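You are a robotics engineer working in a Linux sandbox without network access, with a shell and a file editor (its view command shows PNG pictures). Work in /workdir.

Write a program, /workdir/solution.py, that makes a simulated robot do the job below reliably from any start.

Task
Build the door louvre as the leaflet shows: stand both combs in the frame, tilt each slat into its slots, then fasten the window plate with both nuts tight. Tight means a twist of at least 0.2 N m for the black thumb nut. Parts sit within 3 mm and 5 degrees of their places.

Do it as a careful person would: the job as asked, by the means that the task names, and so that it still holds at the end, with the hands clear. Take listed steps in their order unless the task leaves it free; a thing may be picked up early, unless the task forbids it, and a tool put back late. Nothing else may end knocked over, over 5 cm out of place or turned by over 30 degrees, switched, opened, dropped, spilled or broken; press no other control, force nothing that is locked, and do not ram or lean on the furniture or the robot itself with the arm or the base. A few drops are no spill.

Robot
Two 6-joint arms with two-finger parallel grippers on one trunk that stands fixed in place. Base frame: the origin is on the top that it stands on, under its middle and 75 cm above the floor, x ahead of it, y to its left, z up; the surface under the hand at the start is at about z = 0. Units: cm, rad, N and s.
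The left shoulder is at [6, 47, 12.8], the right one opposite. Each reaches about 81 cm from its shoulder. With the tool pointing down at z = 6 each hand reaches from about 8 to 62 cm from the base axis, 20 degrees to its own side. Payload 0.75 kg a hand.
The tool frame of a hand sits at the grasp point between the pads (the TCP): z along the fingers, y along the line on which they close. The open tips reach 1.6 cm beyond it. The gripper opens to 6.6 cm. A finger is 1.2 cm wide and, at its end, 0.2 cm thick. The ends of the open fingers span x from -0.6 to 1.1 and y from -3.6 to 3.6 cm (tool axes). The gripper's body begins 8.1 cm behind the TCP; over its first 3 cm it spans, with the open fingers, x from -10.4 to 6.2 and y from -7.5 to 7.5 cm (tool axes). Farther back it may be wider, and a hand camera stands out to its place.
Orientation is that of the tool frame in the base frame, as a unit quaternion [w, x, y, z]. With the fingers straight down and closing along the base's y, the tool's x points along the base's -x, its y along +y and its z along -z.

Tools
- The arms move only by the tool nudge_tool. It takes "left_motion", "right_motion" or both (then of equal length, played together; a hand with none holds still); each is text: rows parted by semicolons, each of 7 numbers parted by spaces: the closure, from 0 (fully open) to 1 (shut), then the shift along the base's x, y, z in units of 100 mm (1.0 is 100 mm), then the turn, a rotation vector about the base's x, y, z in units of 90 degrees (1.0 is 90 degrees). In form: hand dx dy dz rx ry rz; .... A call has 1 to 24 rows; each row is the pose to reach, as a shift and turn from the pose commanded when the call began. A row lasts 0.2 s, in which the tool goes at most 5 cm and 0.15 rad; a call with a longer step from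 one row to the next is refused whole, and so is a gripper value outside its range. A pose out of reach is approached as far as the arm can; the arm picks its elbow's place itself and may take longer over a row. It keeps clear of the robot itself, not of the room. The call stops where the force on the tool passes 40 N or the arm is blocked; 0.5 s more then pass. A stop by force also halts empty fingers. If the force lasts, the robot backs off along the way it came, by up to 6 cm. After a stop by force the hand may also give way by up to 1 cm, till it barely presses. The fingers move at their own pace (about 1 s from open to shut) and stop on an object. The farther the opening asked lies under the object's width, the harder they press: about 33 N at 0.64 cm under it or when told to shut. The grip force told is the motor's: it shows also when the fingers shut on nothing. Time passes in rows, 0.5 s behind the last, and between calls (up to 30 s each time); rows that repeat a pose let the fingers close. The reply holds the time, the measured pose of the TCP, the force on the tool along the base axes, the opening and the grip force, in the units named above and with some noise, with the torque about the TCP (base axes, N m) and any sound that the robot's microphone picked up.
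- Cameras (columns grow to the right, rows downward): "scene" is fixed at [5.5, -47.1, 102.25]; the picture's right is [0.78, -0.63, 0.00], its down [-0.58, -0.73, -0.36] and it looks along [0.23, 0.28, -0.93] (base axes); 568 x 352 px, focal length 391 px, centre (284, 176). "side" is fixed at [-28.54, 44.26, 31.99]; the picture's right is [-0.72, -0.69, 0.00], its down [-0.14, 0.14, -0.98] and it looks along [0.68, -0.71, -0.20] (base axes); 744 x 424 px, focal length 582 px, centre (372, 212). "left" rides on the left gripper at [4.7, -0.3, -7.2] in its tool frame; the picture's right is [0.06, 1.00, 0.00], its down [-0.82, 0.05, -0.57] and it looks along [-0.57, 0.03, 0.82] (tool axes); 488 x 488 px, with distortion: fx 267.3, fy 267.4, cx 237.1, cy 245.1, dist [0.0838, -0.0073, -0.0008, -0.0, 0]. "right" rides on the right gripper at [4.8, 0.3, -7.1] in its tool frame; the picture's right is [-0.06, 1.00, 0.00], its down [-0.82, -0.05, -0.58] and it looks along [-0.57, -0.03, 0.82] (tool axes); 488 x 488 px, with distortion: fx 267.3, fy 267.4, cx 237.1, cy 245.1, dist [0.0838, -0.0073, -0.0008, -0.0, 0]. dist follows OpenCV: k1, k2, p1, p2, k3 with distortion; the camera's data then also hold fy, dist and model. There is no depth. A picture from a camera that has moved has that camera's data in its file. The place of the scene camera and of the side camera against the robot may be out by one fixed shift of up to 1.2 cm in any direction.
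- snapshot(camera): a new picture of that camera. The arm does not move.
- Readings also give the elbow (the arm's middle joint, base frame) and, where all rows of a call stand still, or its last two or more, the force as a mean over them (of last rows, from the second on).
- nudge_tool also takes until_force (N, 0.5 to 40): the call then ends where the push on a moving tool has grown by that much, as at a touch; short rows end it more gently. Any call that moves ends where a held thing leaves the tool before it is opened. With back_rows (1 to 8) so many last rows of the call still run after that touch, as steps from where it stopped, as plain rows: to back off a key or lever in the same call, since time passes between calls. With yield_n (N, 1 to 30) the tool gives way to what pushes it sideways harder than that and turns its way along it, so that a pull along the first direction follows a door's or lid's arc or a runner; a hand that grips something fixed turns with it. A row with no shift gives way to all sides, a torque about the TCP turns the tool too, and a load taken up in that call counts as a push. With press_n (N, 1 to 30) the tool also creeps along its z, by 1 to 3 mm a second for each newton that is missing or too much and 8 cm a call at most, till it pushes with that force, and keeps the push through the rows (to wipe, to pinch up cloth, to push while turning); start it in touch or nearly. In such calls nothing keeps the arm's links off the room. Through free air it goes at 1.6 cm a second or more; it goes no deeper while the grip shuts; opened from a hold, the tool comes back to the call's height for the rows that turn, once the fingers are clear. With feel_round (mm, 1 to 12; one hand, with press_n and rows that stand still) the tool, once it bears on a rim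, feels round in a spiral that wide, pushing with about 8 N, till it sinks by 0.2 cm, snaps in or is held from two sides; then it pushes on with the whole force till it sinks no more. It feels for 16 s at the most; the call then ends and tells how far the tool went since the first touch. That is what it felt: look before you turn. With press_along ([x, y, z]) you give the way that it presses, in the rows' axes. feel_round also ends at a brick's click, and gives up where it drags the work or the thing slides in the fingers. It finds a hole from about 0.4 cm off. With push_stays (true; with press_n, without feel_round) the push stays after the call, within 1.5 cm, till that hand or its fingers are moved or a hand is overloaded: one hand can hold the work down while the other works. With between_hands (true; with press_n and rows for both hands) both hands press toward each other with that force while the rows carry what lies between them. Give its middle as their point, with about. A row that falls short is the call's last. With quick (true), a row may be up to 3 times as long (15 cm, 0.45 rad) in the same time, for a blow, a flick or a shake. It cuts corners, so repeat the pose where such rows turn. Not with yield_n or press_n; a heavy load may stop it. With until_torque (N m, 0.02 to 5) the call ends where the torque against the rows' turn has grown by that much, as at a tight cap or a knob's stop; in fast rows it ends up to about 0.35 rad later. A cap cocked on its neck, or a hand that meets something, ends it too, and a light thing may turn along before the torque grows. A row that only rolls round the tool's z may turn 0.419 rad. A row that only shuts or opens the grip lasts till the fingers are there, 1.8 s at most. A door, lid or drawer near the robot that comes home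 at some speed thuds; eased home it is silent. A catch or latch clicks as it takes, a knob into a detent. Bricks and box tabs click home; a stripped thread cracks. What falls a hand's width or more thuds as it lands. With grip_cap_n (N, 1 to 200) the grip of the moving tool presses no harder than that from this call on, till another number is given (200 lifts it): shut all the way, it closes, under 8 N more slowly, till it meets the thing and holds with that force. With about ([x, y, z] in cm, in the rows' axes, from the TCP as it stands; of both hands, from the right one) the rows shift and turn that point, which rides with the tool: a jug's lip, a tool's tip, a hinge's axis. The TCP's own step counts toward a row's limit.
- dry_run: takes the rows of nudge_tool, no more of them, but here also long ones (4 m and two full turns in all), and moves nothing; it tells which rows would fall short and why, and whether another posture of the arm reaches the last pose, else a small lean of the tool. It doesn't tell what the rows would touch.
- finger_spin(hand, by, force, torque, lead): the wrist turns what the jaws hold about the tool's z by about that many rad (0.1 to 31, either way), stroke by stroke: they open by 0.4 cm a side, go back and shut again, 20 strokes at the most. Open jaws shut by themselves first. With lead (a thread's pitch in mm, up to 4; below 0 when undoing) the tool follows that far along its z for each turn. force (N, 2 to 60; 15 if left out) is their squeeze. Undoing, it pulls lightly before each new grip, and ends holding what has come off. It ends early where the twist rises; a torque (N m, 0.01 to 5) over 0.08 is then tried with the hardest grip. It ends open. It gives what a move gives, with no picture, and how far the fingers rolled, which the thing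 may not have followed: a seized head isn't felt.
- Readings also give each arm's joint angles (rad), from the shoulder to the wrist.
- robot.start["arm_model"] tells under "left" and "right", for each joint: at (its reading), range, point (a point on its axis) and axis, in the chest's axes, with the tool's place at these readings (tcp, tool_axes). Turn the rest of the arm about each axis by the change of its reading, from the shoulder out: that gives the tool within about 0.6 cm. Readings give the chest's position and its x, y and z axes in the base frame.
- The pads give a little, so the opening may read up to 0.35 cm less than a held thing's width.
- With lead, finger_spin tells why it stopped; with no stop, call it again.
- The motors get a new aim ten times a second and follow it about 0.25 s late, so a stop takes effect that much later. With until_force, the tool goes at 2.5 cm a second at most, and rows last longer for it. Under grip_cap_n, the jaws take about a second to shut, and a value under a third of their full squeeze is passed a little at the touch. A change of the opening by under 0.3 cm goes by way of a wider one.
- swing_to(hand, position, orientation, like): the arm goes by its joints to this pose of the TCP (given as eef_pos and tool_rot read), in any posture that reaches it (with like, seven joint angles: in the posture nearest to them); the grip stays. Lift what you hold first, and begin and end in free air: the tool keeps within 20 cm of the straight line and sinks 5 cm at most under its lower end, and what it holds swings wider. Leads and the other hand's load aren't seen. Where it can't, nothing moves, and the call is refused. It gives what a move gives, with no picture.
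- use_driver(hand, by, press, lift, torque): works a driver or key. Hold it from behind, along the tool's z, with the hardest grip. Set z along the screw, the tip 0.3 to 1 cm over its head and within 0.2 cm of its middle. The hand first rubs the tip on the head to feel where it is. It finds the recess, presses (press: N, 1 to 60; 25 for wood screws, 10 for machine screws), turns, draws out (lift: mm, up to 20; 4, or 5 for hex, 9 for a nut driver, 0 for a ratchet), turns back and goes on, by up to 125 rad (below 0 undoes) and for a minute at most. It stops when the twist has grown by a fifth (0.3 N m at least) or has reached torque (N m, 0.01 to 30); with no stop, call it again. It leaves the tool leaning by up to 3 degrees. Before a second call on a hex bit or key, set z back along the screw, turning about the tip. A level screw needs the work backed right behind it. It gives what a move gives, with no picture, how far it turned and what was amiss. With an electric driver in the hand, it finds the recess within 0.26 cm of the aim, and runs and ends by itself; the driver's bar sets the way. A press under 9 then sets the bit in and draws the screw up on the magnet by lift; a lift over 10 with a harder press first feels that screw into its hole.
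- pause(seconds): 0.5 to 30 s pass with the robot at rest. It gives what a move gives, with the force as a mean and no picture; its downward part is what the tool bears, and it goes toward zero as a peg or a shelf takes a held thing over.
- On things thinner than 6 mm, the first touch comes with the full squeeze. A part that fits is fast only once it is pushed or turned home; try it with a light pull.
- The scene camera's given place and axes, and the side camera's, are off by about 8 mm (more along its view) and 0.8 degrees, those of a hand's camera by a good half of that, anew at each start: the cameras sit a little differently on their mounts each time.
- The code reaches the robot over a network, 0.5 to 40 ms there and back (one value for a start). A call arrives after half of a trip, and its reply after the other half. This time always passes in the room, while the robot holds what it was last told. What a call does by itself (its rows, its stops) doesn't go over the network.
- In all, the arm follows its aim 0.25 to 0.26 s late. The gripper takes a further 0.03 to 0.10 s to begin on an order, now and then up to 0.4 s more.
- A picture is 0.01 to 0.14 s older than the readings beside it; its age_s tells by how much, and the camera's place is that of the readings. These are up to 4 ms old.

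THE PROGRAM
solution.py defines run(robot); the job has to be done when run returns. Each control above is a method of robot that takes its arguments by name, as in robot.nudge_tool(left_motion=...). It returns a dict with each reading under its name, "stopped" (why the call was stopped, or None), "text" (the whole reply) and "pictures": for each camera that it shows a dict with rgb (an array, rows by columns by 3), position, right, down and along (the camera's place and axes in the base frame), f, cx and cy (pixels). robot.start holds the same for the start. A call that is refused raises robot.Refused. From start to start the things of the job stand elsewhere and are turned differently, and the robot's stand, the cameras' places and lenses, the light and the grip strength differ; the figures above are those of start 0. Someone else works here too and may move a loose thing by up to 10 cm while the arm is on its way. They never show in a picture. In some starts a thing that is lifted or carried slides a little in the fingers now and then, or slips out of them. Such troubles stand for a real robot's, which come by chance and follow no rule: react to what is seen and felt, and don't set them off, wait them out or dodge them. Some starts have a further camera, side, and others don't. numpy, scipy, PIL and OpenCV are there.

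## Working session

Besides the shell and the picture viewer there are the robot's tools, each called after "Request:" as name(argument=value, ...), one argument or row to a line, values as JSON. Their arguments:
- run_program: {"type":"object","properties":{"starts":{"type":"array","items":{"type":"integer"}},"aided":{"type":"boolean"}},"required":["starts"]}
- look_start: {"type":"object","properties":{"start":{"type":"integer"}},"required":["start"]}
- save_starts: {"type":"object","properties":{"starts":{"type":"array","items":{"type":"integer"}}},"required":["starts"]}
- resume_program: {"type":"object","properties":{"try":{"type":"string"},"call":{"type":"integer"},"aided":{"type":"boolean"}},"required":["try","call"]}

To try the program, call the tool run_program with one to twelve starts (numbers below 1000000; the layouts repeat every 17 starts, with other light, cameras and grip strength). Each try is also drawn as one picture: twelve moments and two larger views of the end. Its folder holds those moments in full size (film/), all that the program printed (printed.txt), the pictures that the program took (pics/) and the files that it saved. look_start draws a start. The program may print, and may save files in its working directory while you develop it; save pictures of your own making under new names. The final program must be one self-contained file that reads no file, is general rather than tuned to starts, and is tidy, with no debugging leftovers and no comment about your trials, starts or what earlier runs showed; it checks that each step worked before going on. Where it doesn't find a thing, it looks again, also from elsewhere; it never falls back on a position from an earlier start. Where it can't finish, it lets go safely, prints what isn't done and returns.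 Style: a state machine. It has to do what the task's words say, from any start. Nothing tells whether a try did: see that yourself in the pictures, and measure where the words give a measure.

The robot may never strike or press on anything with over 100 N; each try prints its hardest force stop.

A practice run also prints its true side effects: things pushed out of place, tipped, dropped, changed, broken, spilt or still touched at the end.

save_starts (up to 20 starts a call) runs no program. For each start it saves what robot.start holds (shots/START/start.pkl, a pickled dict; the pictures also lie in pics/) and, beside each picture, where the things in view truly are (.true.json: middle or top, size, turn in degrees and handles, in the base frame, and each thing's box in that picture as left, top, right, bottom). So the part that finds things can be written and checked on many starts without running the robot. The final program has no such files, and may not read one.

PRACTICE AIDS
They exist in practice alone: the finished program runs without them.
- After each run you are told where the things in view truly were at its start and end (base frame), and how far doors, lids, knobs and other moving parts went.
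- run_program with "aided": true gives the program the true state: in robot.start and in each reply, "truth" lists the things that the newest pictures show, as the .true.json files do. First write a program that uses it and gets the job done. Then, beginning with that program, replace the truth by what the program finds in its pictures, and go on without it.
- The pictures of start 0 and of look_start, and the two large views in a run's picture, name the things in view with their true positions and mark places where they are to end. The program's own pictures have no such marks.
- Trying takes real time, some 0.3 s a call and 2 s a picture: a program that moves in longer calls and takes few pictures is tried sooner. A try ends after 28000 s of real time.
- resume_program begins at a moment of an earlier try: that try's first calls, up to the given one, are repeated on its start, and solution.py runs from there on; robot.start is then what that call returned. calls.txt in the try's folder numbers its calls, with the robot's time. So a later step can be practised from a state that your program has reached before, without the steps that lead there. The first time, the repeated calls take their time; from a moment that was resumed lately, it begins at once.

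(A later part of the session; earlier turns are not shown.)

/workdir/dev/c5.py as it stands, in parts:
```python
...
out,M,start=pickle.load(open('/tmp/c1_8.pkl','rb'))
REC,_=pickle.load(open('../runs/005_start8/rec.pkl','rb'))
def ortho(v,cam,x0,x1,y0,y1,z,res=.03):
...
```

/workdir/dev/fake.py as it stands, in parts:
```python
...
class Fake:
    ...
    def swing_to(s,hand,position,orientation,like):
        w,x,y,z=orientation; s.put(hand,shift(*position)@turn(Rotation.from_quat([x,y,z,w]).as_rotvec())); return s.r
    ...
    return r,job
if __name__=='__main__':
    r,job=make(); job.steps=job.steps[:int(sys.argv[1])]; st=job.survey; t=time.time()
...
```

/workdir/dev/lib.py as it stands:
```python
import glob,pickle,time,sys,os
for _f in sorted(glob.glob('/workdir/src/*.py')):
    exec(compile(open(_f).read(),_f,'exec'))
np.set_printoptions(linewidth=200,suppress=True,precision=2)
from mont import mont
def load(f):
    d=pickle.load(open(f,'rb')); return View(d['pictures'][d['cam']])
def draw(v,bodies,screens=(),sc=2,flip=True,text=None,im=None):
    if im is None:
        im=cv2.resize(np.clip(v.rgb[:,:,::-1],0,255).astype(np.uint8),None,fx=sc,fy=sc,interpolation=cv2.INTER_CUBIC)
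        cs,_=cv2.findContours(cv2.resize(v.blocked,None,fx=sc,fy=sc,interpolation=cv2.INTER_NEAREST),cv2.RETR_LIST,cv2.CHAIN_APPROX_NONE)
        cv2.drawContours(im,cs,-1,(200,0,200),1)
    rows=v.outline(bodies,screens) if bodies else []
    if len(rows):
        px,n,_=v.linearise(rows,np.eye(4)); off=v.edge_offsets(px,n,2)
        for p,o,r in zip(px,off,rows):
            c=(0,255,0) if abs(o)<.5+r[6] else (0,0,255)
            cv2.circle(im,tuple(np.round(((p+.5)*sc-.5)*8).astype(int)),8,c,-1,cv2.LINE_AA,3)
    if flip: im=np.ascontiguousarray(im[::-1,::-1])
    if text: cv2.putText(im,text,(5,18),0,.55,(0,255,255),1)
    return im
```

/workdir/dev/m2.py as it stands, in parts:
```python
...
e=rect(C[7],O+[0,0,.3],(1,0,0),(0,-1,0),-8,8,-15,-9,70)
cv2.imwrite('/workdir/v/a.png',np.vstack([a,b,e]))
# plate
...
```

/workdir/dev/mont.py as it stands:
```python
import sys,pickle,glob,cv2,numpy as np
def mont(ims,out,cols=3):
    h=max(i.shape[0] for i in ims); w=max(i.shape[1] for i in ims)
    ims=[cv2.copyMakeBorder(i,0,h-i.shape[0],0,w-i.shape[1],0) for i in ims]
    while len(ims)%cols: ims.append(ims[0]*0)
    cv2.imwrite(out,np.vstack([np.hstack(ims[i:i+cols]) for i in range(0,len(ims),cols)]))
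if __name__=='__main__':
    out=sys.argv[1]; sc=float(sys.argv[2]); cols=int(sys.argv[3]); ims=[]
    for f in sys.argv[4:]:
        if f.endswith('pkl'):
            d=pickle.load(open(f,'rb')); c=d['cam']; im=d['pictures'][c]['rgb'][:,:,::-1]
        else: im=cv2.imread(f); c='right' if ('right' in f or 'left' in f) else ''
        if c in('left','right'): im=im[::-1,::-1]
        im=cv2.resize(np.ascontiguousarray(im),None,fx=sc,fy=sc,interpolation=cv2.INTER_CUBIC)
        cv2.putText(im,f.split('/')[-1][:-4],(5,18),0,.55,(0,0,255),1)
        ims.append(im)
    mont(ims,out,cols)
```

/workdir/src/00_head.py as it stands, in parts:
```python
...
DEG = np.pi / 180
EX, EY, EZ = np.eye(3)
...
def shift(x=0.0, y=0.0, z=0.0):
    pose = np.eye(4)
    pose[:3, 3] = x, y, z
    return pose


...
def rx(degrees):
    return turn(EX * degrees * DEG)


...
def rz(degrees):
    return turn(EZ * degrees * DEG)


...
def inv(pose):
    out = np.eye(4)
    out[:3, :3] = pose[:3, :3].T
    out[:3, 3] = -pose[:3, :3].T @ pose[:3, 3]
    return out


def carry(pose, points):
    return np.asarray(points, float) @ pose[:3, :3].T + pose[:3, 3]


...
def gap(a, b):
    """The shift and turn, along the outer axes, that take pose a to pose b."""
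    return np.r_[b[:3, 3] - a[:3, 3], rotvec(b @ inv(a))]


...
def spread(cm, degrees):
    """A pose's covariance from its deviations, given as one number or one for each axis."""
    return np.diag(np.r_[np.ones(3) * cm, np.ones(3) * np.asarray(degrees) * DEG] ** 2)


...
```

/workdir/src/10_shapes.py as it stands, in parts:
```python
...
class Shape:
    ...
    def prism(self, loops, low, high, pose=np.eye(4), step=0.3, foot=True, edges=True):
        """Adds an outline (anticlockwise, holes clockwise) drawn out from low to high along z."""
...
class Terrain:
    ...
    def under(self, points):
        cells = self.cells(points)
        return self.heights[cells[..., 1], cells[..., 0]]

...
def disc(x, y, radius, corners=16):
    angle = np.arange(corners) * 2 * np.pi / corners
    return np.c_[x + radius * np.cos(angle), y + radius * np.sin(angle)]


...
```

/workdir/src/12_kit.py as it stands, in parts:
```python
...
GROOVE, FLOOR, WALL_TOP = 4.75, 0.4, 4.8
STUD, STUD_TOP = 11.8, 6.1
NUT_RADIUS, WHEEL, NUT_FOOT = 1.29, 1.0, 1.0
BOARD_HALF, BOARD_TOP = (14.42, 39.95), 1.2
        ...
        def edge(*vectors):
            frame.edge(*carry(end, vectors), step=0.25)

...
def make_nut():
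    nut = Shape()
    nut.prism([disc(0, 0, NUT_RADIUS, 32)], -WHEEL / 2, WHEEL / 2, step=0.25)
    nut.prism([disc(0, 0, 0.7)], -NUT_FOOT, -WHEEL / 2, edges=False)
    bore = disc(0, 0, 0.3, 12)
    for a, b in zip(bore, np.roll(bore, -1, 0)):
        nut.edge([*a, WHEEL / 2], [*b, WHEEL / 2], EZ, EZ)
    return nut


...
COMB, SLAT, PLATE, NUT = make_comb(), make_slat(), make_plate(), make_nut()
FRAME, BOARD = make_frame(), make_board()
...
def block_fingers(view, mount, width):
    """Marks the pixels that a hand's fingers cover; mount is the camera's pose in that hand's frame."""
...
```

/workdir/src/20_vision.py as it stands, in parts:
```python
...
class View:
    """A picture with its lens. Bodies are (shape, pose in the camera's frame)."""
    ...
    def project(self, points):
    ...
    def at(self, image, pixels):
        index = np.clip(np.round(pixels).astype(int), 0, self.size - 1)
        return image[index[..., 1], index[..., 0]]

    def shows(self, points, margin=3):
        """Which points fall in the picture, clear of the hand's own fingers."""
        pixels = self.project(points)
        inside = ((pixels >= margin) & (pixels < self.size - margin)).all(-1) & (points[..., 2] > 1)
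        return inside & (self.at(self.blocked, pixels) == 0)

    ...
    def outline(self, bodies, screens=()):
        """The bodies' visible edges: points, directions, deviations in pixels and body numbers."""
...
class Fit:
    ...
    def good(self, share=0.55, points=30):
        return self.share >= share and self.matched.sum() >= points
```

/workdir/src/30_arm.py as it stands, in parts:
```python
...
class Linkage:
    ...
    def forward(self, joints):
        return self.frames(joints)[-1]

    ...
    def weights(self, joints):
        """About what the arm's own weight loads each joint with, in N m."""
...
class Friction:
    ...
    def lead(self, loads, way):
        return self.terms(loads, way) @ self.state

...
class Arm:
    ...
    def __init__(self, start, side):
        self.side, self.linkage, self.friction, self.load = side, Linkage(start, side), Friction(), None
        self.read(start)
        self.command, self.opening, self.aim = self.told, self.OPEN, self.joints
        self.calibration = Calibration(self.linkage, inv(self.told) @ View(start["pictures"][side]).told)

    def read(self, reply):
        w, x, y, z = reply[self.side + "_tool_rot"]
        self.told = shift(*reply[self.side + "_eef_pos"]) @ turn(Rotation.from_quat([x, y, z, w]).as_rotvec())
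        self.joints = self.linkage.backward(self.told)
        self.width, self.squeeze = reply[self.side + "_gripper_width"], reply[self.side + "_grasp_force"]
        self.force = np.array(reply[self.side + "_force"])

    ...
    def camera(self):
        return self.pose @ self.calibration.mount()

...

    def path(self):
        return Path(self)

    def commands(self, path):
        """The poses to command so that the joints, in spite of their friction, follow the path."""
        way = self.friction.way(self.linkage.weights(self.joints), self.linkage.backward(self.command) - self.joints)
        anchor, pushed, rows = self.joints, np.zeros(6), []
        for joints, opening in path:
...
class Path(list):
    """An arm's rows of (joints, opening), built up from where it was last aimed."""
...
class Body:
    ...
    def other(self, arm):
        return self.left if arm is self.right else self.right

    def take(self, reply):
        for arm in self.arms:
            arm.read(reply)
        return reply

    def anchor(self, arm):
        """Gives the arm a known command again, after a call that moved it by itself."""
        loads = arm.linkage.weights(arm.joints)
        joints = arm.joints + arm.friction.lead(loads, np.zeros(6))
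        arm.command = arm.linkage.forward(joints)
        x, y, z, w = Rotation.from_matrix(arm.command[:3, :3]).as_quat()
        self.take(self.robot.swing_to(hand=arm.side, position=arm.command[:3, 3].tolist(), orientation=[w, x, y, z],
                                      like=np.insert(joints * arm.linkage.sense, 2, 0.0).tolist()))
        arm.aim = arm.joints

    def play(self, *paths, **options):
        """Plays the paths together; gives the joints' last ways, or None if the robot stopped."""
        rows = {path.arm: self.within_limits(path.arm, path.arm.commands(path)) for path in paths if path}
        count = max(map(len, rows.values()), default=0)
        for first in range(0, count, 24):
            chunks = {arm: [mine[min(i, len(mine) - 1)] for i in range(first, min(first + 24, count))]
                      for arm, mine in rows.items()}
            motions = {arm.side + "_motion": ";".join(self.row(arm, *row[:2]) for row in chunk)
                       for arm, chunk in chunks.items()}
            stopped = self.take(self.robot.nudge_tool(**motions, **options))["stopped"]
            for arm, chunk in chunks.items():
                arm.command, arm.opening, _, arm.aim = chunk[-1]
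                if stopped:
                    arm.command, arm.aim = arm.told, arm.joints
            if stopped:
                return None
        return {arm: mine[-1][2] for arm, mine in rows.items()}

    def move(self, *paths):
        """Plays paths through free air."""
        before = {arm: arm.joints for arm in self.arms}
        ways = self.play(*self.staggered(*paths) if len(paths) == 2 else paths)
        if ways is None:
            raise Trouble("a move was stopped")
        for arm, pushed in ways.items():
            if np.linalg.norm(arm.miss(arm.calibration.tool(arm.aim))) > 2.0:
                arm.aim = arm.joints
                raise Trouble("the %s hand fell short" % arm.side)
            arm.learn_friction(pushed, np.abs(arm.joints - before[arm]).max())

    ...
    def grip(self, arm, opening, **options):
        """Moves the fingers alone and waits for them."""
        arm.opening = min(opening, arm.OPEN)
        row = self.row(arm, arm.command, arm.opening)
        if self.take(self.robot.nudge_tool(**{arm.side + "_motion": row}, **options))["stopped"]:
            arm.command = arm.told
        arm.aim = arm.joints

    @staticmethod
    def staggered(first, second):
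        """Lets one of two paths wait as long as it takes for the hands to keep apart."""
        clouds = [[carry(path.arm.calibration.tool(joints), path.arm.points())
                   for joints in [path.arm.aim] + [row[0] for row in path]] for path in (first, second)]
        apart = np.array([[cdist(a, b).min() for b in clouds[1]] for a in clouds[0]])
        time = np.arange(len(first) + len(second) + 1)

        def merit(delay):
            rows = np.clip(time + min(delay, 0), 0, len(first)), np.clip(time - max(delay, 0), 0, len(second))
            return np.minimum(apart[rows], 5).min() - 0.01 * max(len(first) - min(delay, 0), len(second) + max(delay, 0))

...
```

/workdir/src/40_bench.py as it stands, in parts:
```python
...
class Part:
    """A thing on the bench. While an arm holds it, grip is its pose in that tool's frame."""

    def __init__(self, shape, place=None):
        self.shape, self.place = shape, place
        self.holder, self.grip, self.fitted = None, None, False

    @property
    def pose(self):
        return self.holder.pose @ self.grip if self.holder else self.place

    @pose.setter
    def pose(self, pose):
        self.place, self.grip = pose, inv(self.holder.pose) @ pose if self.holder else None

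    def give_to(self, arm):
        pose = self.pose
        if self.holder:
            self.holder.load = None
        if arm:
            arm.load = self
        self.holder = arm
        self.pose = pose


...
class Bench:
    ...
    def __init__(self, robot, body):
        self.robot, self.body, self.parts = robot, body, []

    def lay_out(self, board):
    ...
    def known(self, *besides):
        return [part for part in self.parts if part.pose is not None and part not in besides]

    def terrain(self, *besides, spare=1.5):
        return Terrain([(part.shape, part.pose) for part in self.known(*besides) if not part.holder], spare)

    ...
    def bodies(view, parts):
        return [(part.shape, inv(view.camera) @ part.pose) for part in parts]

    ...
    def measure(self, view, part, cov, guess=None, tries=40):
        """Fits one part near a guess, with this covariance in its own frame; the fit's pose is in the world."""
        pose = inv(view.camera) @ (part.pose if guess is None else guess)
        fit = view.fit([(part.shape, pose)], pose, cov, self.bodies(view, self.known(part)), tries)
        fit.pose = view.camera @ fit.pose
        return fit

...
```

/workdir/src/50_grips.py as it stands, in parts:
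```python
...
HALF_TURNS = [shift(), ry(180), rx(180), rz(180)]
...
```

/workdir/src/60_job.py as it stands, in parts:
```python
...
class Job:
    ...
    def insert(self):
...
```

View /workdir/runs/011_start3/film.png

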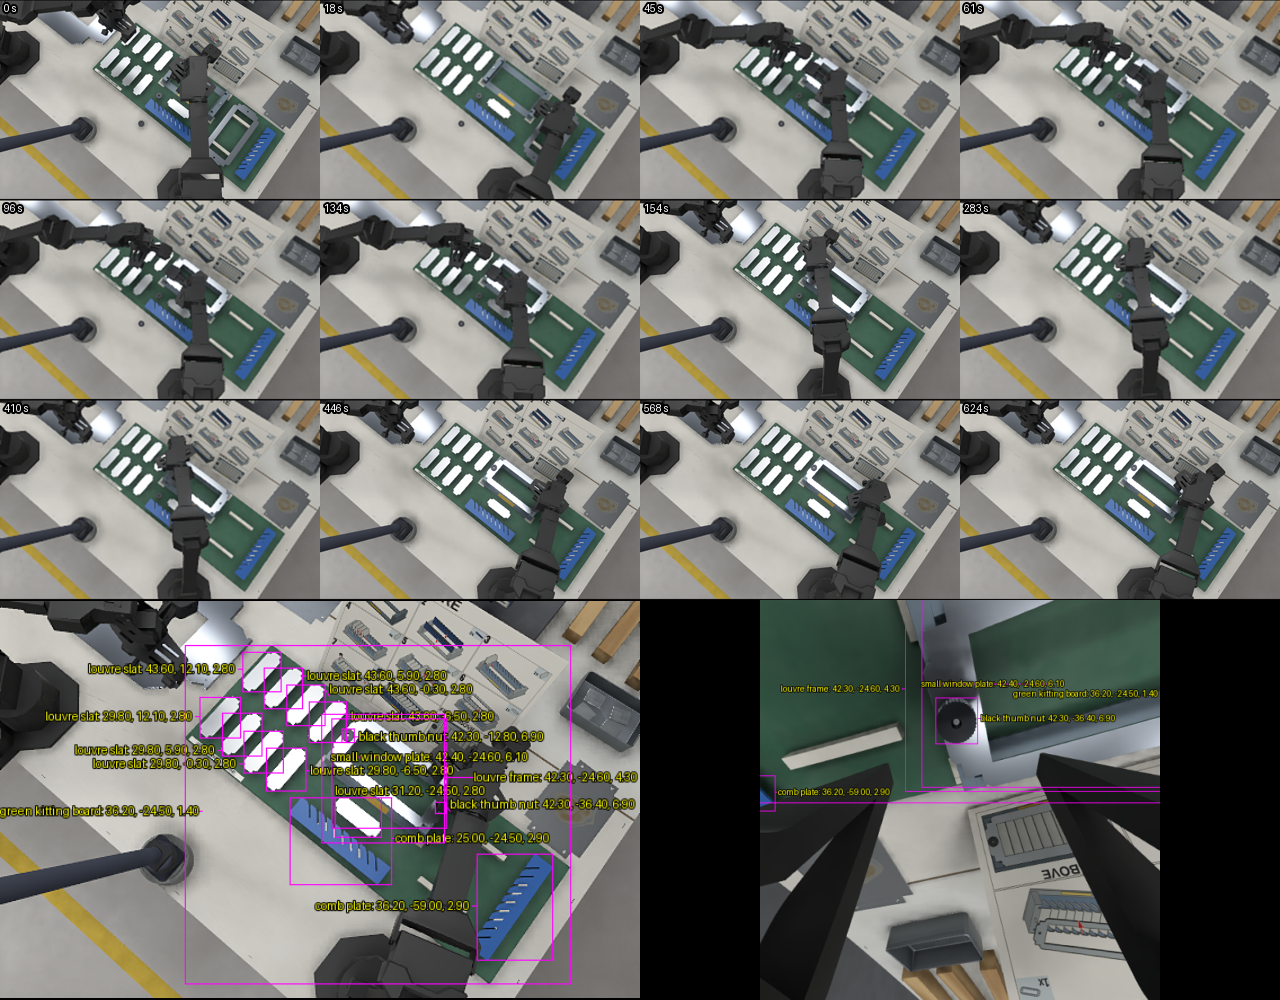

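```bash
cd /workdir/dev; cat > n1.py <<'E'
from lib import *
import json
ims=[]
for run,pts in (('005_start8',8),('007_start1',1)):
    T=json.load(open('/workdir/shots/%d/pics/000_scene.true.json'%pts)); T=T if isinstance(T,list) else T.get('things',T)
    for t in T:
        if 'nut' not in t['name'] or t['tilt']<10: continue
        print(t); c=[]
        for f in sorted(glob.glob('/workdir/runs/%s/pics/*[tf].json'%run)):
            d=json.load(open(f))
            if 'right' not in d: continue
            d['rgb']=cv2.imread(f[:-4]+'png')[:,:,::-1]; v=View(d); p=carry(inv(v.told),np.array(t['centre'],float)); px=v.project(p)
            if p[2]>1 and (px>25).all() and (px<460).all(): c.append((p[2],f,px,d['rgb']))
        for z,f,px,rgb in sorted(c,key=lambda a:a[0])[:4]:
            im=cv2.getRectSubPix(np.ascontiguousarray(rgb[:,:,::-1]),(110,110),tuple(map(float,px))); im=cv2.resize((255*(im/255.)**.6).astype(np.uint8),None,fx=3,fy=3,interpolation=cv2.INTER_CUBIC); cv2.putText(im,'%s %.0f'%(f[-14:-5],z),(5,18),0,.5,(0,0,255)); ims.append(im)
for f in sorted(glob.glob('/workdir/runs/011_start3/d*.jpg'))[:4]: ims.append(cv2.resize((255*(cv2.imread(f)[300:630,200:530]/255.)**.6).astype(np.uint8),(330,330)))
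mont(ims,'/workdir/v/a.png',4)
E
python3 n1.py; grep -n "nut" ../overview.txt | awk '$NF!="" {print}' | cut -c1-110 | grep -v " 0 \[0.0, 1.5\]"
```

```text
39:       black thumb nut [20.4, -0.9, 1.0] [2.6, 2.6, 1.5] 56.0 22 [-0.4, 2.3]
82:       black thumb nut [30.3, -14.7, 2.0] [2.6, 2.6, 1.5] 68.0 0 [1.2, 2.7]
103:       black thumb nut [31.9, -15.1, 2.0] [2.6, 2.6, 1.5] 167.0 0 [1.2, 2.7]
166:       black thumb nut [31.2, -34.5, 2.0] [2.6, 2.6, 1.5] -90.0 0 [1.2, 2.7]
186:       black thumb nut [20.2, 3.4, 1.3] [2.6, 2.6, 1.5] -95.0 90 [-0.6, 3.1]
250:       black thumb nut [31.2, -34.5, 2.0] [2.6, 2.6, 1.5] -90.0 0 [1.2, 2.7]
291:       black thumb nut [20.7, -4.4, 1.2] [2.6, 2.6, 1.5] -68.0 50 [-0.7, 3.0]
292:       black thumb nut [20.6, -9.7, 1.0] [2.6, 2.6, 1.5] 57.0 27 [-0.4, 2.5]Traceback (most recent call last):
  File "/workdir/dev/n1.py", line 1, in <module>
    from lib import *
  File "/workdir/dev/lib.py", line 3, in <module>
    exec(compile(open(_f).read(),_f,'exec'))
         ~~~~~~~^^^^^^^^^^^^^^^^^^^^^^^^^^^
  File "/workdir/src/90_run.py", line 2
    def run(self, state):
IndentationError: unexpected indent
```

View /workdir/v/a.png

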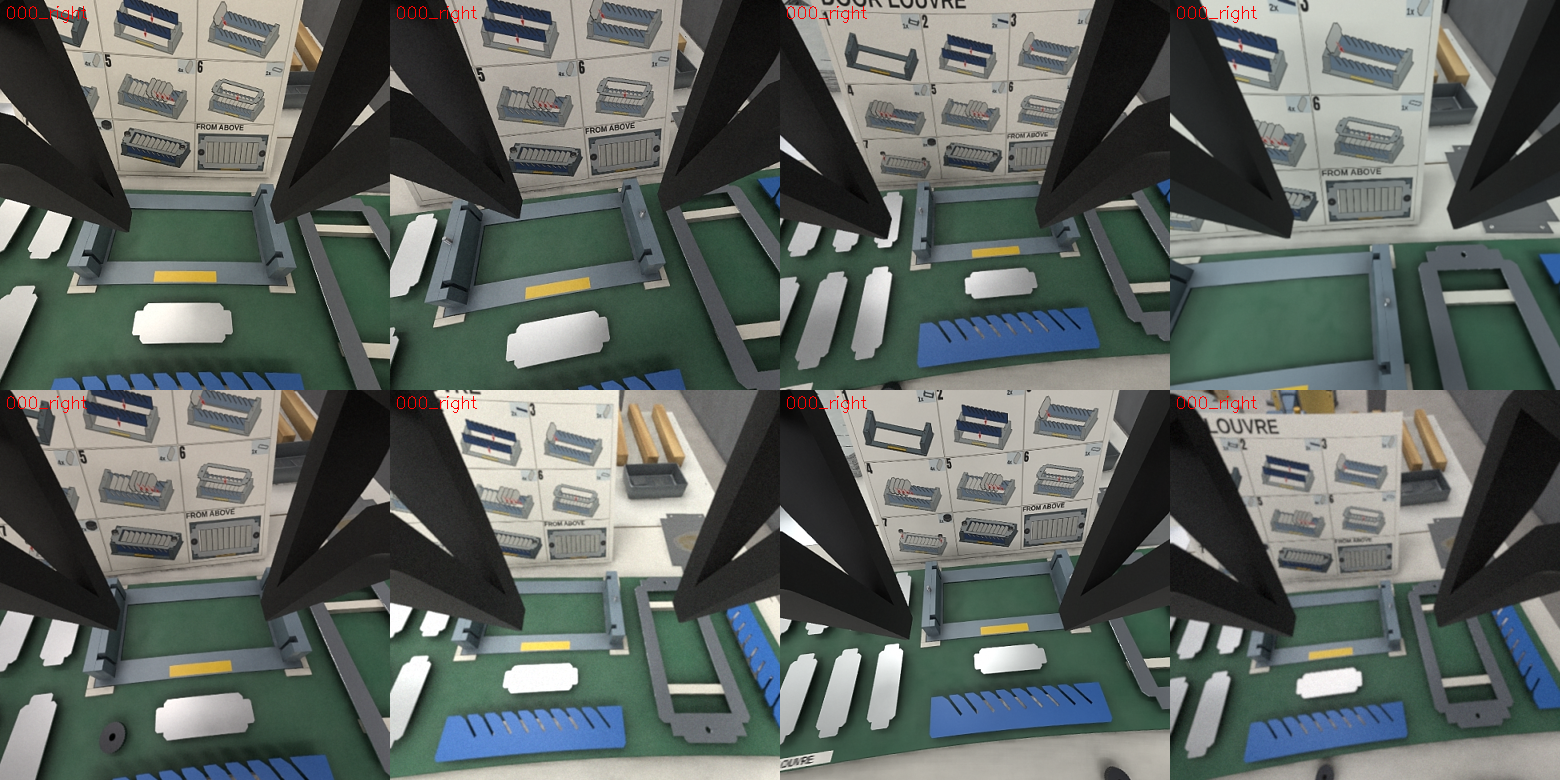

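```bash
cd /workdir/dev; python3 - <<'E'
s=open('lib.py').read()
s=s.replace("for _f in sorted(glob.glob('/workdir/src/*.py')):\n    exec(compile(open(_f).read(),_f,'exec'))","open('/tmp/all.py','w').write(''.join(open(_f).read() for _f in sorted(glob.glob('/workdir/src/*.py')))); exec(compile(open('/tmp/all.py').read(),'/tmp/all.py','exec'))")
open('lib.py','w').write(s)
E
python3 n1.py
```

```text
{'name': 'black thumb nut', 'centre': [20.2, 3.4, 1.3], 'size': [2.6, 2.6, 1.5], 'yaw': -95.0, 'tilt': 90, 'foot_top_z': [-0.6, 3.1], 'box': [208, 199, 217, 207]}
{'name': 'black thumb nut', 'centre': [20.4, -0.9, 1.0], 'size': [2.6, 2.6, 1.5], 'yaw': 56.0, 'tilt': 22, 'foot_top_z': [-0.4, 2.3], 'box': [205, 163, 216, 174]}
```

View /workdir/v/a.png

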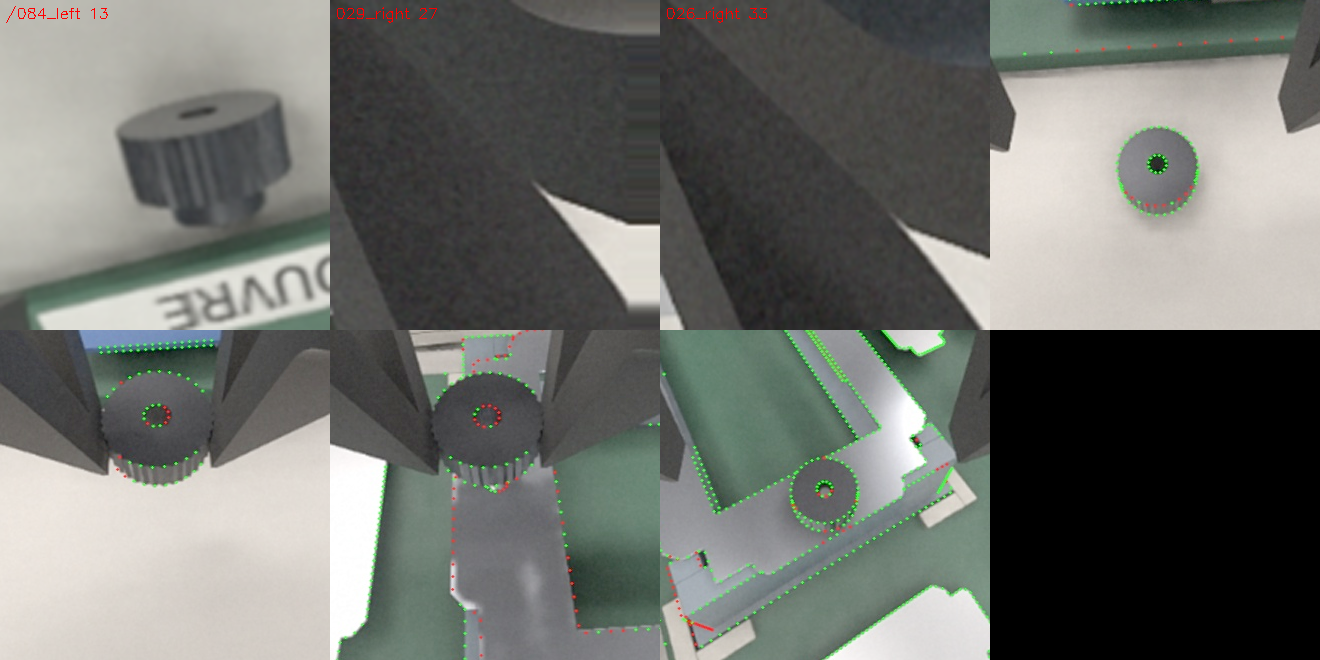

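```bash
cd /workdir/src; python3 - <<'E'
def sub(f,a,b):
    s=open(f).read(); assert s.count(a)==1,(f,a,s.count(a)); open(f,'w').write(s.replace(a,b))
sub('12_kit.py','''    nut.prism([disc(0, 0, 0.7)], -NUT_FOOT, -WHEEL / 2, edges=False)
    bore = disc(0, 0, 0.3, 12)
    for a, b in zip(bore, np.roll(bore, -1, 0)):
        nut.edge([*a, WHEEL / 2], [*b, WHEEL / 2], EZ, EZ)
''','''    nut.prism([disc(0, 0, 0.7, 20)], -NUT_FOOT, -WHEEL / 2, step=0.25)
    bore = disc(0, 0, 0.3, 12)
    for a, b in zip(bore, np.roll(bore, -1, 0)):
        for z, face in ((WHEEL / 2, EZ), (-NUT_FOOT, -EZ)):
            nut.edge([*a, z], [*b, z], face, face)
''')
sub('12_kit.py','NUT_RADIUS, WHEEL, NUT_FOOT = 1.29, 1.0, 1.0','NUT_RADIUS, WHEEL, NUT_FOOT, PITCH_MM, THREADED = 1.29, 1.0, 1.0, 1.0, 0.6')
sub('30_arm.py','''        self.command, self.opening, self.aim = self.told, self.OPEN, self.joints
        self.calibration''','''        self.command, self.opening, self.aim, self.adrift = self.told, self.OPEN, self.joints, True
        self.calibration''')
sub('30_arm.py','''    def path(self):
        return Path(self)
''','''    def path(self):
        return Path(self)

    def lose_command(self):
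        """After a stop, or a call that moves the arm by itself, its command is only known roughly."""
        self.command, self.aim, self.adrift = self.told, self.joints, True
''')
sub('30_arm.py','''        """Gives the arm a known command again, after a call that moved it by itself."""
        loads = arm.linkage.weights(arm.joints)
        joints = arm.joints + arm.friction.lead(loads, np.zeros(6))
        arm.command = arm.linkage.forward(joints)
        x, y, z, w = Rotation.from_matrix(arm.command[:3, :3]).as_quat()
        self.take(self.robot.swing_to(hand=arm.side, position=arm.command[:3, 3].tolist(), orientation=[w, x, y, z],
                                      like=np.insert(joints * arm.linkage.sense, 2, 0.0).tolist()))
        arm.aim = arm.joints
''','''        """Gives the arm a known command again."""
        joints = arm.joints + arm.friction.lead(arm.linkage.weights(arm.joints), np.zeros(6))
        command = arm.linkage.forward(joints)
        x, y, z, w = Rotation.from_matrix(command[:3, :3]).as_quat()
        try:
            self.take(self.robot.swing_to(hand=arm.side, position=command[:3, 3].tolist(), orientation=[w, x, y, z],
                                          like=np.insert(joints * arm.linkage.sense, 2, 0.0).tolist()))
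        except self.robot.Refused:
            return
        arm.command, arm.aim, arm.adrift = command, arm.joints, False
''')
sub('30_arm.py','''                if stopped:
                    arm.command, arm.aim = arm.told, arm.joints
''','''                if stopped:
                    arm.lose_command()
''')
sub('30_arm.py','''        before = {arm: arm.joints for arm in self.arms}
''','''        for path in paths:
            if path.arm.adrift:
                self.anchor(path.arm)
        before = {arm: arm.joints for arm in self.arms}
''')
sub('30_arm.py','''["stopped"]:
            arm.command = arm.told
        arm.aim = arm.joints
''','''["stopped"]:
            arm.lose_command()
        arm.aim = arm.joints

    def spin(self, arm, angle, torque):
        """Turns a nut with the fingers; tells whether the twist rose to the torque."""
        reply = self.take(self.robot.finger_spin(hand=arm.side, by=angle, lead=PITCH_MM * np.sign(angle), torque=torque))
        arm.lose_command()
        arm.opening = arm.width
        return "torque" in (reply["stopped"] or "")
''')
sub('40_bench.py','''    """A thing on the bench. While an arm holds it, grip is its pose in that tool's frame."""

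    def __init__(self, shape, place=None):
        self.shape, self.place = shape, place
''','''    """A thing on the bench. While an arm holds it, grip is its pose in that tool's frame."""

    def __init__(self, shape, place=None):
        self.shape, self.place, self.doubt = shape, place, spread((0.3, 0.3, 0.03), (0.3, 0.3, 3))
''')
sub('40_bench.py','''        self.robot, self.body, self.parts = robot, body, []
''','''        self.robot, self.body, self.parts, self.mistakes = robot, body, [], []
''')
s=open('40_bench.py').read().rstrip('\n')+'''

    def follow_frame(self, view):
        """The frame has a little play in its stops; moves it, with all that is in it, to where it shows."""
        parts = [self.frame] + [part for part in self.parts if part.fitted]
        pivot = inv(view.camera) @ self.frame.pose
        fit = view.fit(self.bodies(view, parts), pivot, spread((0.1, 0.1, 0.03), (0.05, 0.05, 0.4)),
                       self.bodies(view, self.known(*parts)), 20)
        for part in parts if fit.good(0.6, 60) else ():
            part.pose = view.camera @ fit.pose @ inv(pivot) @ inv(view.camera) @ part.pose
        return view

    def guesses(self, view, shape):
        """Where a part that is not accounted for may lie: by its darkness if a nut, else by its outline."""
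        cell, grey = 0.2, np.log(view.soft.mean(2) + 20 * view.light)
        free = 1 - view.blocked
        pixels = view.project(view.outline(self.bodies(view, self.known()))[:, :3])
        for pixel in np.round(pixels).astype(int).tolist() if shape is not NUT else ():
            cv2.circle(free, pixel, 3, 0, -1)
        flat = shape.table[(shape.table[:, 8] > 0.5)]
        found = []
        for height in (1.0, 2.2, 4.0, 7.0) if shape is NUT else (0.2, 1.4, 2.9, 4.5, 6.1):
            ground = np.meshgrid(np.arange(-30, 22, cell), np.arange(-52, 52, cell), [height])
            ground = carry(self.board.pose, np.stack(ground, -1)[:, :, 0])
            points = carry(inv(view.camera), ground)
            pixels = view.project(points).astype(np.float32)
            plan, shown = cv2.remap(grey, pixels, None, cv2.INTER_LINEAR), view.shows(points) & (view.at(free, pixels) > 0)
            if shape is NUT:
                dark = shown * np.clip(np.log(90 * view.light) - plan, 0, 0.3) * (view.at(view.tint, pixels) < 0.22)
                scores = [(0, cv2.GaussianBlur(dark, (0, 0), 0.7 / cell) - cv2.GaussianBlur(dark, (0, 0), 1.6 / cell))]
            else:
                slope = cv2.Sobel(plan, cv2.CV_32F, 1, 0) + 1j * cv2.Sobel(plan, cv2.CV_32F, 0, 1)
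                field = shown * -slope ** 2 / (np.abs(slope) ** 2 + 0.25)
                field = [cv2.GaussianBlur(part.astype(np.float32), (0, 0), 1.2) for part in (field.real, field.imag)]
                scores = []
                for yaw in range(0, 180, 5):
                    kernel, spin = np.zeros((151, 151), complex), np.exp(1j * yaw * DEG)
                    place, along = (spin * (flat[:, i] + 1j * flat[:, i + 1]) for i in (0, 3))
                    kernel[np.round(place.imag / cell).astype(int) + 75, np.round(place.real / cell).astype(int) + 75] = along ** 2
                    scores.append((yaw, cv2.filter2D(field[0], -1, kernel.real) + cv2.filter2D(field[1], -1, kernel.imag)))
            for yaw, score in scores:
                score = score.astype(np.float32)
                peaks = (score >= cv2.dilate(score, np.ones((11, 11), np.uint8))) & (score > 0.4 * score.max()) & (score > 0.02)
                found += [(value, shift(*point) @ rz(yaw)) for value, point in zip(score[peaks], ground[peaks])]
        return found
'''
open('40_bench.py','w').write(s)
E
```

```text
(no output)
```

```bash
cd /workdir/src; python3 - <<'E'
s=open('40_bench.py').read()
s=s[:s.index('\n    def guesses')]
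s=s.replace("self.shape, self.place, self.doubt = shape, place, spread((0.3, 0.3, 0.03), (0.3, 0.3, 3))\n        self.holder, self.grip, self.fitted = None, None, False",
"self.shape, self.place = shape, place\n        self.holder, self.grip, self.on_rest, self.fitted = None, None, place is not None, False")
s=s.replace("self.robot, self.body, self.parts, self.mistakes = robot, body, [], []","self.robot, self.body, self.parts = robot, body, []")
s=s.replace("        self.holder = arm\n","        self.holder, self.on_rest = arm, False\n")
open('40_bench.py','w').write(s)
E
cat > 45_search.py <<'E'


class Finder:
    """Finds a loose part in a hand camera's picture, wherever and however it has come to lie."""

    CELL, LEVELS = 0.2, (0.0, BOARD_TOP, 2.7, BOARD_TOP + WALL_TOP + 0.1)
    NUT_TILTS = [rz(yaw) @ rx(tilt) for tilt in (25, 55, 90, 135) for yaw in range(0, 360, 45)]

    def __init__(self, bench, view, part):
        self.bench, self.view, self.part = bench, view, part
        self.grey = np.log(view.soft.mean(2) + 20 * view.light)
        self.heights = bench.terrain(part, spare=0)
        self.unexplained = 1 - view.blocked
        rows = view.outline(bench.bodies(view, bench.known(part)))
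        for pixel in np.round(view.project(rows[:, :3])).astype(int).tolist() if part.shape is not NUT else ():
            cv2.circle(self.unexplained, pixel, 3, 0, -1)

    def dark_spots(self, pixels, shown):
        view = self.view
        dark = np.clip(np.log(115 * view.light) - view.at(self.grey, pixels), 0, 0.25) * 4
        dark = (dark * shown * ~view.at(view.is_green | view.is_blue, pixels)).astype(np.float32)
        yield shift(), cv2.GaussianBlur(dark, (0, 0), 0.7 / self.CELL) - cv2.GaussianBlur(dark, (0, 0), 1.8 / self.CELL)

    def outlines(self, pixels, shown):
        """Correlates the edges' directions, as doubled angles, with those of the part's upper face."""
        plan = cv2.remap(self.grey, pixels.astype(np.float32), None, cv2.INTER_LINEAR)
        slope = cv2.Sobel(plan, cv2.CV_32F, 1, 0) + 1j * cv2.Sobel(plan, cv2.CV_32F, 0, 1)
        field = shown * -slope ** 2 / (np.abs(slope) ** 2 + 0.25)
        real, imaginary = (cv2.GaussianBlur(half.astype(np.float32), (0, 0), 1.2) for half in (field.real, field.imag))
        face = self.part.shape.table[self.part.shape.table[:, 8] > 0.5]
        for yaw in range(0, 180, 5):
            place, along = (np.exp(1j * yaw * DEG) * (face[:, i] + 1j * face[:, i + 1]) for i in (0, 3))
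            kernel = np.zeros((141, 141), complex)
            kernel[tuple(np.round([place.imag / self.CELL, place.real / self.CELL]).astype(int) + 70)] = along ** 2
            yield rz(yaw), (cv2.filter2D(real, -1, kernel.real) + cv2.filter2D(imaginary, -1, kernel.imag)) / len(face)

    def guesses(self, count):
        """The likeliest places on each level that a part can lie on, as (level, pose)."""
        view, board, nut = self.view, self.bench.board.pose, self.part.shape is NUT
        taken = [other.pose[:2, 3] for other in self.bench.known(self.part) if other.shape is NUT]
        found, best = [], []
        for level in self.LEVELS:
            grid = np.meshgrid(np.arange(-30, 22, self.CELL), np.arange(-52, 52, self.CELL), [level + (1.0 if nut else 0.2)])
            ground = carry(board, np.stack(grid, -1)[:, :, 0])
            points = carry(inv(view.camera), ground)
            pixels = view.project(points)
            borne = (np.abs(self.heights.under(ground) - level) < 0.5).astype(np.uint8)
            borne = cv2.dilate(borne, np.ones((5, 5) if nut else (45, 45), np.uint8)) > 0
            borne &= (self.heights.under(ground) < level + 1.6) & (np.linalg.norm(points, axis=2) < 45)
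            shown = view.shows(points) & (view.at(self.unexplained, pixels) > 0)
            for attitude, score in (self.dark_spots if nut else self.outlines)(pixels, shown):
                score = (score * borne).astype(np.float32)
                peaks = (score >= cv2.dilate(score, np.ones((11, 11), np.uint8))) & (score > (0.2 if nut else 0.08))
                found += [(value, level, shift(*point - board[:3, 3]) @ board @ attitude)
                          for value, point in zip(score[peaks], ground[peaks])]
        for _, level, pose in sorted(found, key=lambda guess: -guess[0]):
            if nut and any(np.linalg.norm(pose[:2, 3] - place) < 1.8 for place in taken):
                continue
            if len(best) < count and all(np.linalg.norm(gap(pose, other) * (1, 1, 1, 4, 4, 4)) > 1.1 for _, other in best):
                best.append((level, pose))
        return best

    def trials(self, level, pose):
        """The poses to fit from, each with its covariance and a bonus for lying as things mostly do."""
        if self.part.shape is not NUT:
            for flip in HALF_TURNS if self.part.shape is COMB else HALF_TURNS[:1]:
                yield pose @ flip, spread((0.4, 0.4, 0.03), (0.3, 0.3, 3)), 0.04
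                yield pose @ flip, spread((0.5, 0.5, 0.9), (14, 8, 4)), 0.0
            return
        eye = self.view.camera[:3, 3]
        for attitude in [shift(), rx(180)] + self.NUT_TILTS:
            height = level - carry(attitude, NUT.table[:, :3])[:, 2].min()
            place = shift(*eye + (pose[:3, 3] - eye) * (height - eye[2]) / (pose[2, 3] - eye[2])) @ attitude
            if abs(attitude[2, 2]) > 0.99:
                yield place, spread((0.3, 0.3, 0.04), (0.5, 0.5, 0.01)), 0.05 if attitude[2, 2] > 0 else 0.02
            else:
                yield place, spread(0.2, (12, 12, 0.01)), 0.0

    def find(self, count=5):
        """The fits that show such a part, best first, each with its merit."""
        bench, view, part, found = self.bench, self.view, self.part, []
        for level, guess in self.guesses(count):
            for pose, cov, bonus in self.trials(level, guess):
                fit = bench.measure(view, part, cov, pose, 20)
                if fit.good(0.5, 15):
                    fit = bench.measure(view, part, cov / 4, fit.pose, 0)
                    whole = len(view.outline([(part.shape, inv(view.camera) @ fit.pose)]))
                    fit.merit = fit.matched.sum() / max(fit.visible.sum(), 0.8 * whole, 0.2 * len(part.shape.table)) + bonus
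                    found.append(fit)
        return sorted(found, key=lambda fit: -fit.merit)
E
cd ../dev; cat > s1.py <<'E'
from lib import *
import json,io
SHAPES=dict(COMB=COMB,SLAT=SLAT,PLATE=PLATE,NUT=NUT,FRAME=FRAME,BOARD=BOARD)
def thaw(f):
    class U(pickle.Unpickler):
        def persistent_load(s,k): return None if k=='robot' else globals()[k[2:]] if k[:2]=='c:' else SHAPES[k]
    return U(open(f,'rb')).load()
def views(run):
    """(bench, view) for each saved look"""
    pics={s:[] for s in 'lr'}
    for f in sorted(glob.glob('/workdir/runs/%s/pics/*_left.json'%run)+glob.glob('/workdir/runs/%s/pics/*_right.json'%run)):
        pics['l' if 'left' in f[-10:] else 'r'].append((f,json.load(open(f))))
    for f in sorted(glob.glob('/workdir/runs/%s/v*.pkl'%run)):
        def get(f=f):
            d=thaw(f); b=d['bench']; arm=b.body.left if f[-5]=='l' else b.body.right
            want=(arm.told@arm.calibration.nominal_mount)
            g,j=min(pics[f[-5]],key=lambda p:np.linalg.norm(np.array(p[1]['position'])-want[:3,3])+10*np.linalg.norm(np.array(p[1]['along'])-want[:3,2])+10*np.linalg.norm(np.array(p[1]['right'])-want[:3,0]))
            j=dict(j,rgb=cv2.imread(g[:-4]+'png')[:,:,::-1]); v=View(j); v.camera=d['camera']
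            for h in b.body.arms: block_fingers(v,inv(h.pose)@v.camera,h.width)
            return b,v
        yield os.path.basename(f)[:-4],get
if __name__=='__main__':
  ims=[]
  for run,names in (('008_start3',('v001r','v005r','v008r','v011r','v013r','v007l')),):
    for name,get in views(run):
        if name not in names: continue
        b,v=get(); K=shift(36.2,-24.5)@inv(b.board.pose); B=[]
        for i in (2,3,5,7,14):
            p=b.parts[i]; old=p.pose; p.pose=None; t=time.time(); F=Finder(b,v,p); r=F.find()
            seen=old is not None and v.shows(carry(inv(v.camera)@old,p.shape.table[:,:3])).mean()
            print(name,i,'%.1fs'%(time.time()-t),'inview %.2f'%seen,[('%.2f'%f.merit,np.round(carry(K,f.pose[:3,3]),1).tolist(),int(np.degrees(np.arccos(min(1,f.pose[2,2]))))) for f in r[:3]], None if old is None else np.round(carry(K,old[:3,3]),1)); p.pose=old
            if r: B.append((p.shape,inv(v.camera)@r[0].pose))
        ims.append(draw(v,B,sc=1,text=name))
  mont(ims,'/workdir/v/a.png',3)
E
python3 s1.py
```

```text
v001r 2 2.4s inview 0.27 [('0.77', [33.7, -47.2, 2.9], 0), ('0.76', [32.4, -47.2, 2.9], 0), ('0.73', [31.9, -47.3, 3.1], 4)] [ 36.2 -47.3   2.8]
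v001r 3 3.4s inview 0.32 [] [ 25.  -24.5   2.8]
v001r 5 2.6s inview 1.00 [('1.04', [31.2, -24.5, 2.9], 0), ('1.00', [31.2, -24.5, 2.9], 2), ('1.00', [31.2, -24.5, 2.9], 2)] [ 31.2 -24.5   2.8]
v001r 7 2.3s inview 0.49 [('1.04', [43.5, -6.6, 2.9], 0), ('1.00', [43.6, -6.6, 2.9], 1), ('1.00', [44.0, -5.7, 1.4], 6)] [43.6 -6.5  2.8]
v001r 14 2.7s inview 0.00 [('0.90', [30.3, -14.7, 2.2], 0), ('0.82', [30.3, -14.7, 2.3], 3), ('0.82', [30.3, -14.7, 2.3], 2)] None
v005r 2 2.5s inview 0.54 [('0.95', [33.6, -47.2, 2.9], 0), ('0.93', [32.4, -47.2, 2.9], 0), ('0.91', [33.5, -47.1, 2.9], 0)] [ 36.2 -47.3   2.8]
v005r 3 2.9s inview 0.00 [] [ 25.  -24.5   2.8]
v005r 5 2.3s inview 0.45 [('0.82', [56.3, -33.1, -0.1], 6), ('0.82', [56.2, -29.6, -0.2], 4), ('0.81', [54.2, -29.6, 1.5], 7)] [ 31.2 -24.5   2.8]
v005r 7 2.3s inview 0.00 [('0.82', [56.3, -33.1, -0.1], 6), ('0.82', [56.2, -29.6, -0.2], 4), ('0.81', [54.2, -29.6, 1.5], 7)] [43.6 -6.5  2.8]
v005r 14 2.3s inview 0.00 [('0.73', [32.1, -53.3, 4.2], 33), ('0.70', [39.2, -53.7, 4.1], 28), ('0.69', [40.0, -56.3, 2.6], 28)] None
v007l 2 2.4s inview 0.75 [('0.71', [35.2, -35.0, 6.8], 8), ('0.66', [35.5, -34.6, 6.3], 0)] [ 36.2 -47.3   2.8]
v007l 3 3.5s inview 1.00 [('1.01', [25.0, -24.4, 2.9], 0), ('1.01', [25.0, -24.4, 2.9], 0), ('0.98', [25.0, -24.4, 2.8], 0)] [ 25.  -24.5   2.8]
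v007l 5 2.1s inview 1.00 [('1.04', [31.1, -24.3, 2.9], 0), ('1.00', [31.1, -24.2, 2.9], 1), ('1.00', [30.8, -23.1, 3.5], 2)] [ 31.2 -24.5   2.8]
v007l 7 2.1s inview 1.00 [('1.00', [43.4, -6.5, 2.9], 0), ('1.00', [43.4, -6.5, 2.9], 0), ('0.95', [43.5, -6.5, 2.8], 2)] [43.6 -6.5  2.8]
v007l 14 2.4s inview 0.00 [('0.90', [30.3, -14.7, 2.2], 0), ('0.86', [30.3, -14.7, 2.3], 1), ('0.85', [30.3, -14.7, 2.3], 1)] None
v008r 2 2.4s inview 0.00 [('0.71', [57.7, -25.5, -1.2], 32), ('0.54', [50.2, -25.9, 0.3], 4), ('0.53', [49.0, -26.4, 2.4], 13)] [ 36.2 -47.3   2.8]
v008r 3 3.3s inview 0.00 [('0.49', [56.1, -28.5, 0.2], 3), ('0.48', [55.7, -22.9, 0.2], 3)] [ 25.  -24.5   2.8]
v008r 5 2.3s inview 1.00 [('1.04', [31.2, -24.5, 2.9], 0), ('1.00', [31.2, -24.5, 2.9], 0), ('1.00', [31.2, -24.5, 2.9], 0)] [ 31.2 -24.5   2.8]
v008r 7 2.3s inview 0.47 [('0.92', [54.5, -31.1, 0.7], 18), ('0.90', [55.9, -30.1, 0.2], 0), ('0.87', [56.4, -31.5, -0.1], 4)] [43.6 -6.5  2.8]
v008r 14 2.5s inview 0.00 [('0.98', [30.3, -14.7, 2.2], 0), ('0.93', [30.3, -14.7, 2.2], 0), ('0.91', [30.3, -14.7, 2.2], 0)] None
v011r 2 2.7s inview 0.98 [('0.75', [39.9, -47.1, 2.9], 0), ('0.73', [33.7, -47.1, 2.9], 0), ('0.73', [32.6, -48.0, 2.3], 1)] [ 36.2 -47.3   2.8]
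v011r 3 3.4s inview 0.46 [('0.98', [25.0, -24.5, 2.8], 0), ('0.93', [25.0, -26.7, 2.8], 0), ('0.79', [32.6, -60.8, 3.3], 156)] [ 25.  -24.5   2.8]
v011r 5 2.4s inview 0.91 [('1.04', [31.2, -24.5, 2.9], 0), ('1.00', [31.2, -24.5, 2.8], 1), ('1.00', [31.2, -24.5, 2.8], 1)] [ 31.2 -24.5   2.8]
v011r 7 2.2s inview 0.00 [('0.83', [44.3, -47.0, 2.9], 4), ('0.83', [36.6, -47.3, 4.4], 13), ('0.83', [36.3, -41.9, 5.6], 12)] [43.6 -6.5  2.8]
v011r 14 1.8s inview 0.00 [('0.82', [39.0, -56.2, 2.6], 27), ('0.82', [39.0, -53.6, 4.0], 26), ('0.81', [39.1, -53.6, 4.0], 27)] None
v013r 2 2.3s inview 0.55 [('0.98', [36.0, -47.3, 2.8], 0), ('0.88', [31.5, -47.3, 2.8], 0), ('0.84', [32.9, -47.3, 2.8], 0)] [ 36.2 -47.3   2.8]
v013r 3 2.7s inview 0.00 [] [ 25.  -24.5   2.8]
v013r 5 2.2s inview 0.00 [('0.92', [56.5, -32.6, -0.8], 18), ('0.74', [38.2, -41.2, 8.0], 0), ('0.59', [38.8, -41.2, 7.8], 5)] [ 31.2 -24.5   2.8]
v013r 7 2.2s inview 0.00 [('0.92', [56.5, -32.6, -0.8], 18), ('0.74', [38.2, -41.2, 8.0], 0), ('0.59', [38.8, -41.2, 7.8], 5)] [43.6 -6.5  2.8]
v013r 14 2.1s inview 0.00 [('0.71', [46.3, -37.3, 2.6], 85), ('0.61', [37.4, -37.4, 2.6], 103), ('0.54', [42.4, -37.4, 2.5], 99)] None
```

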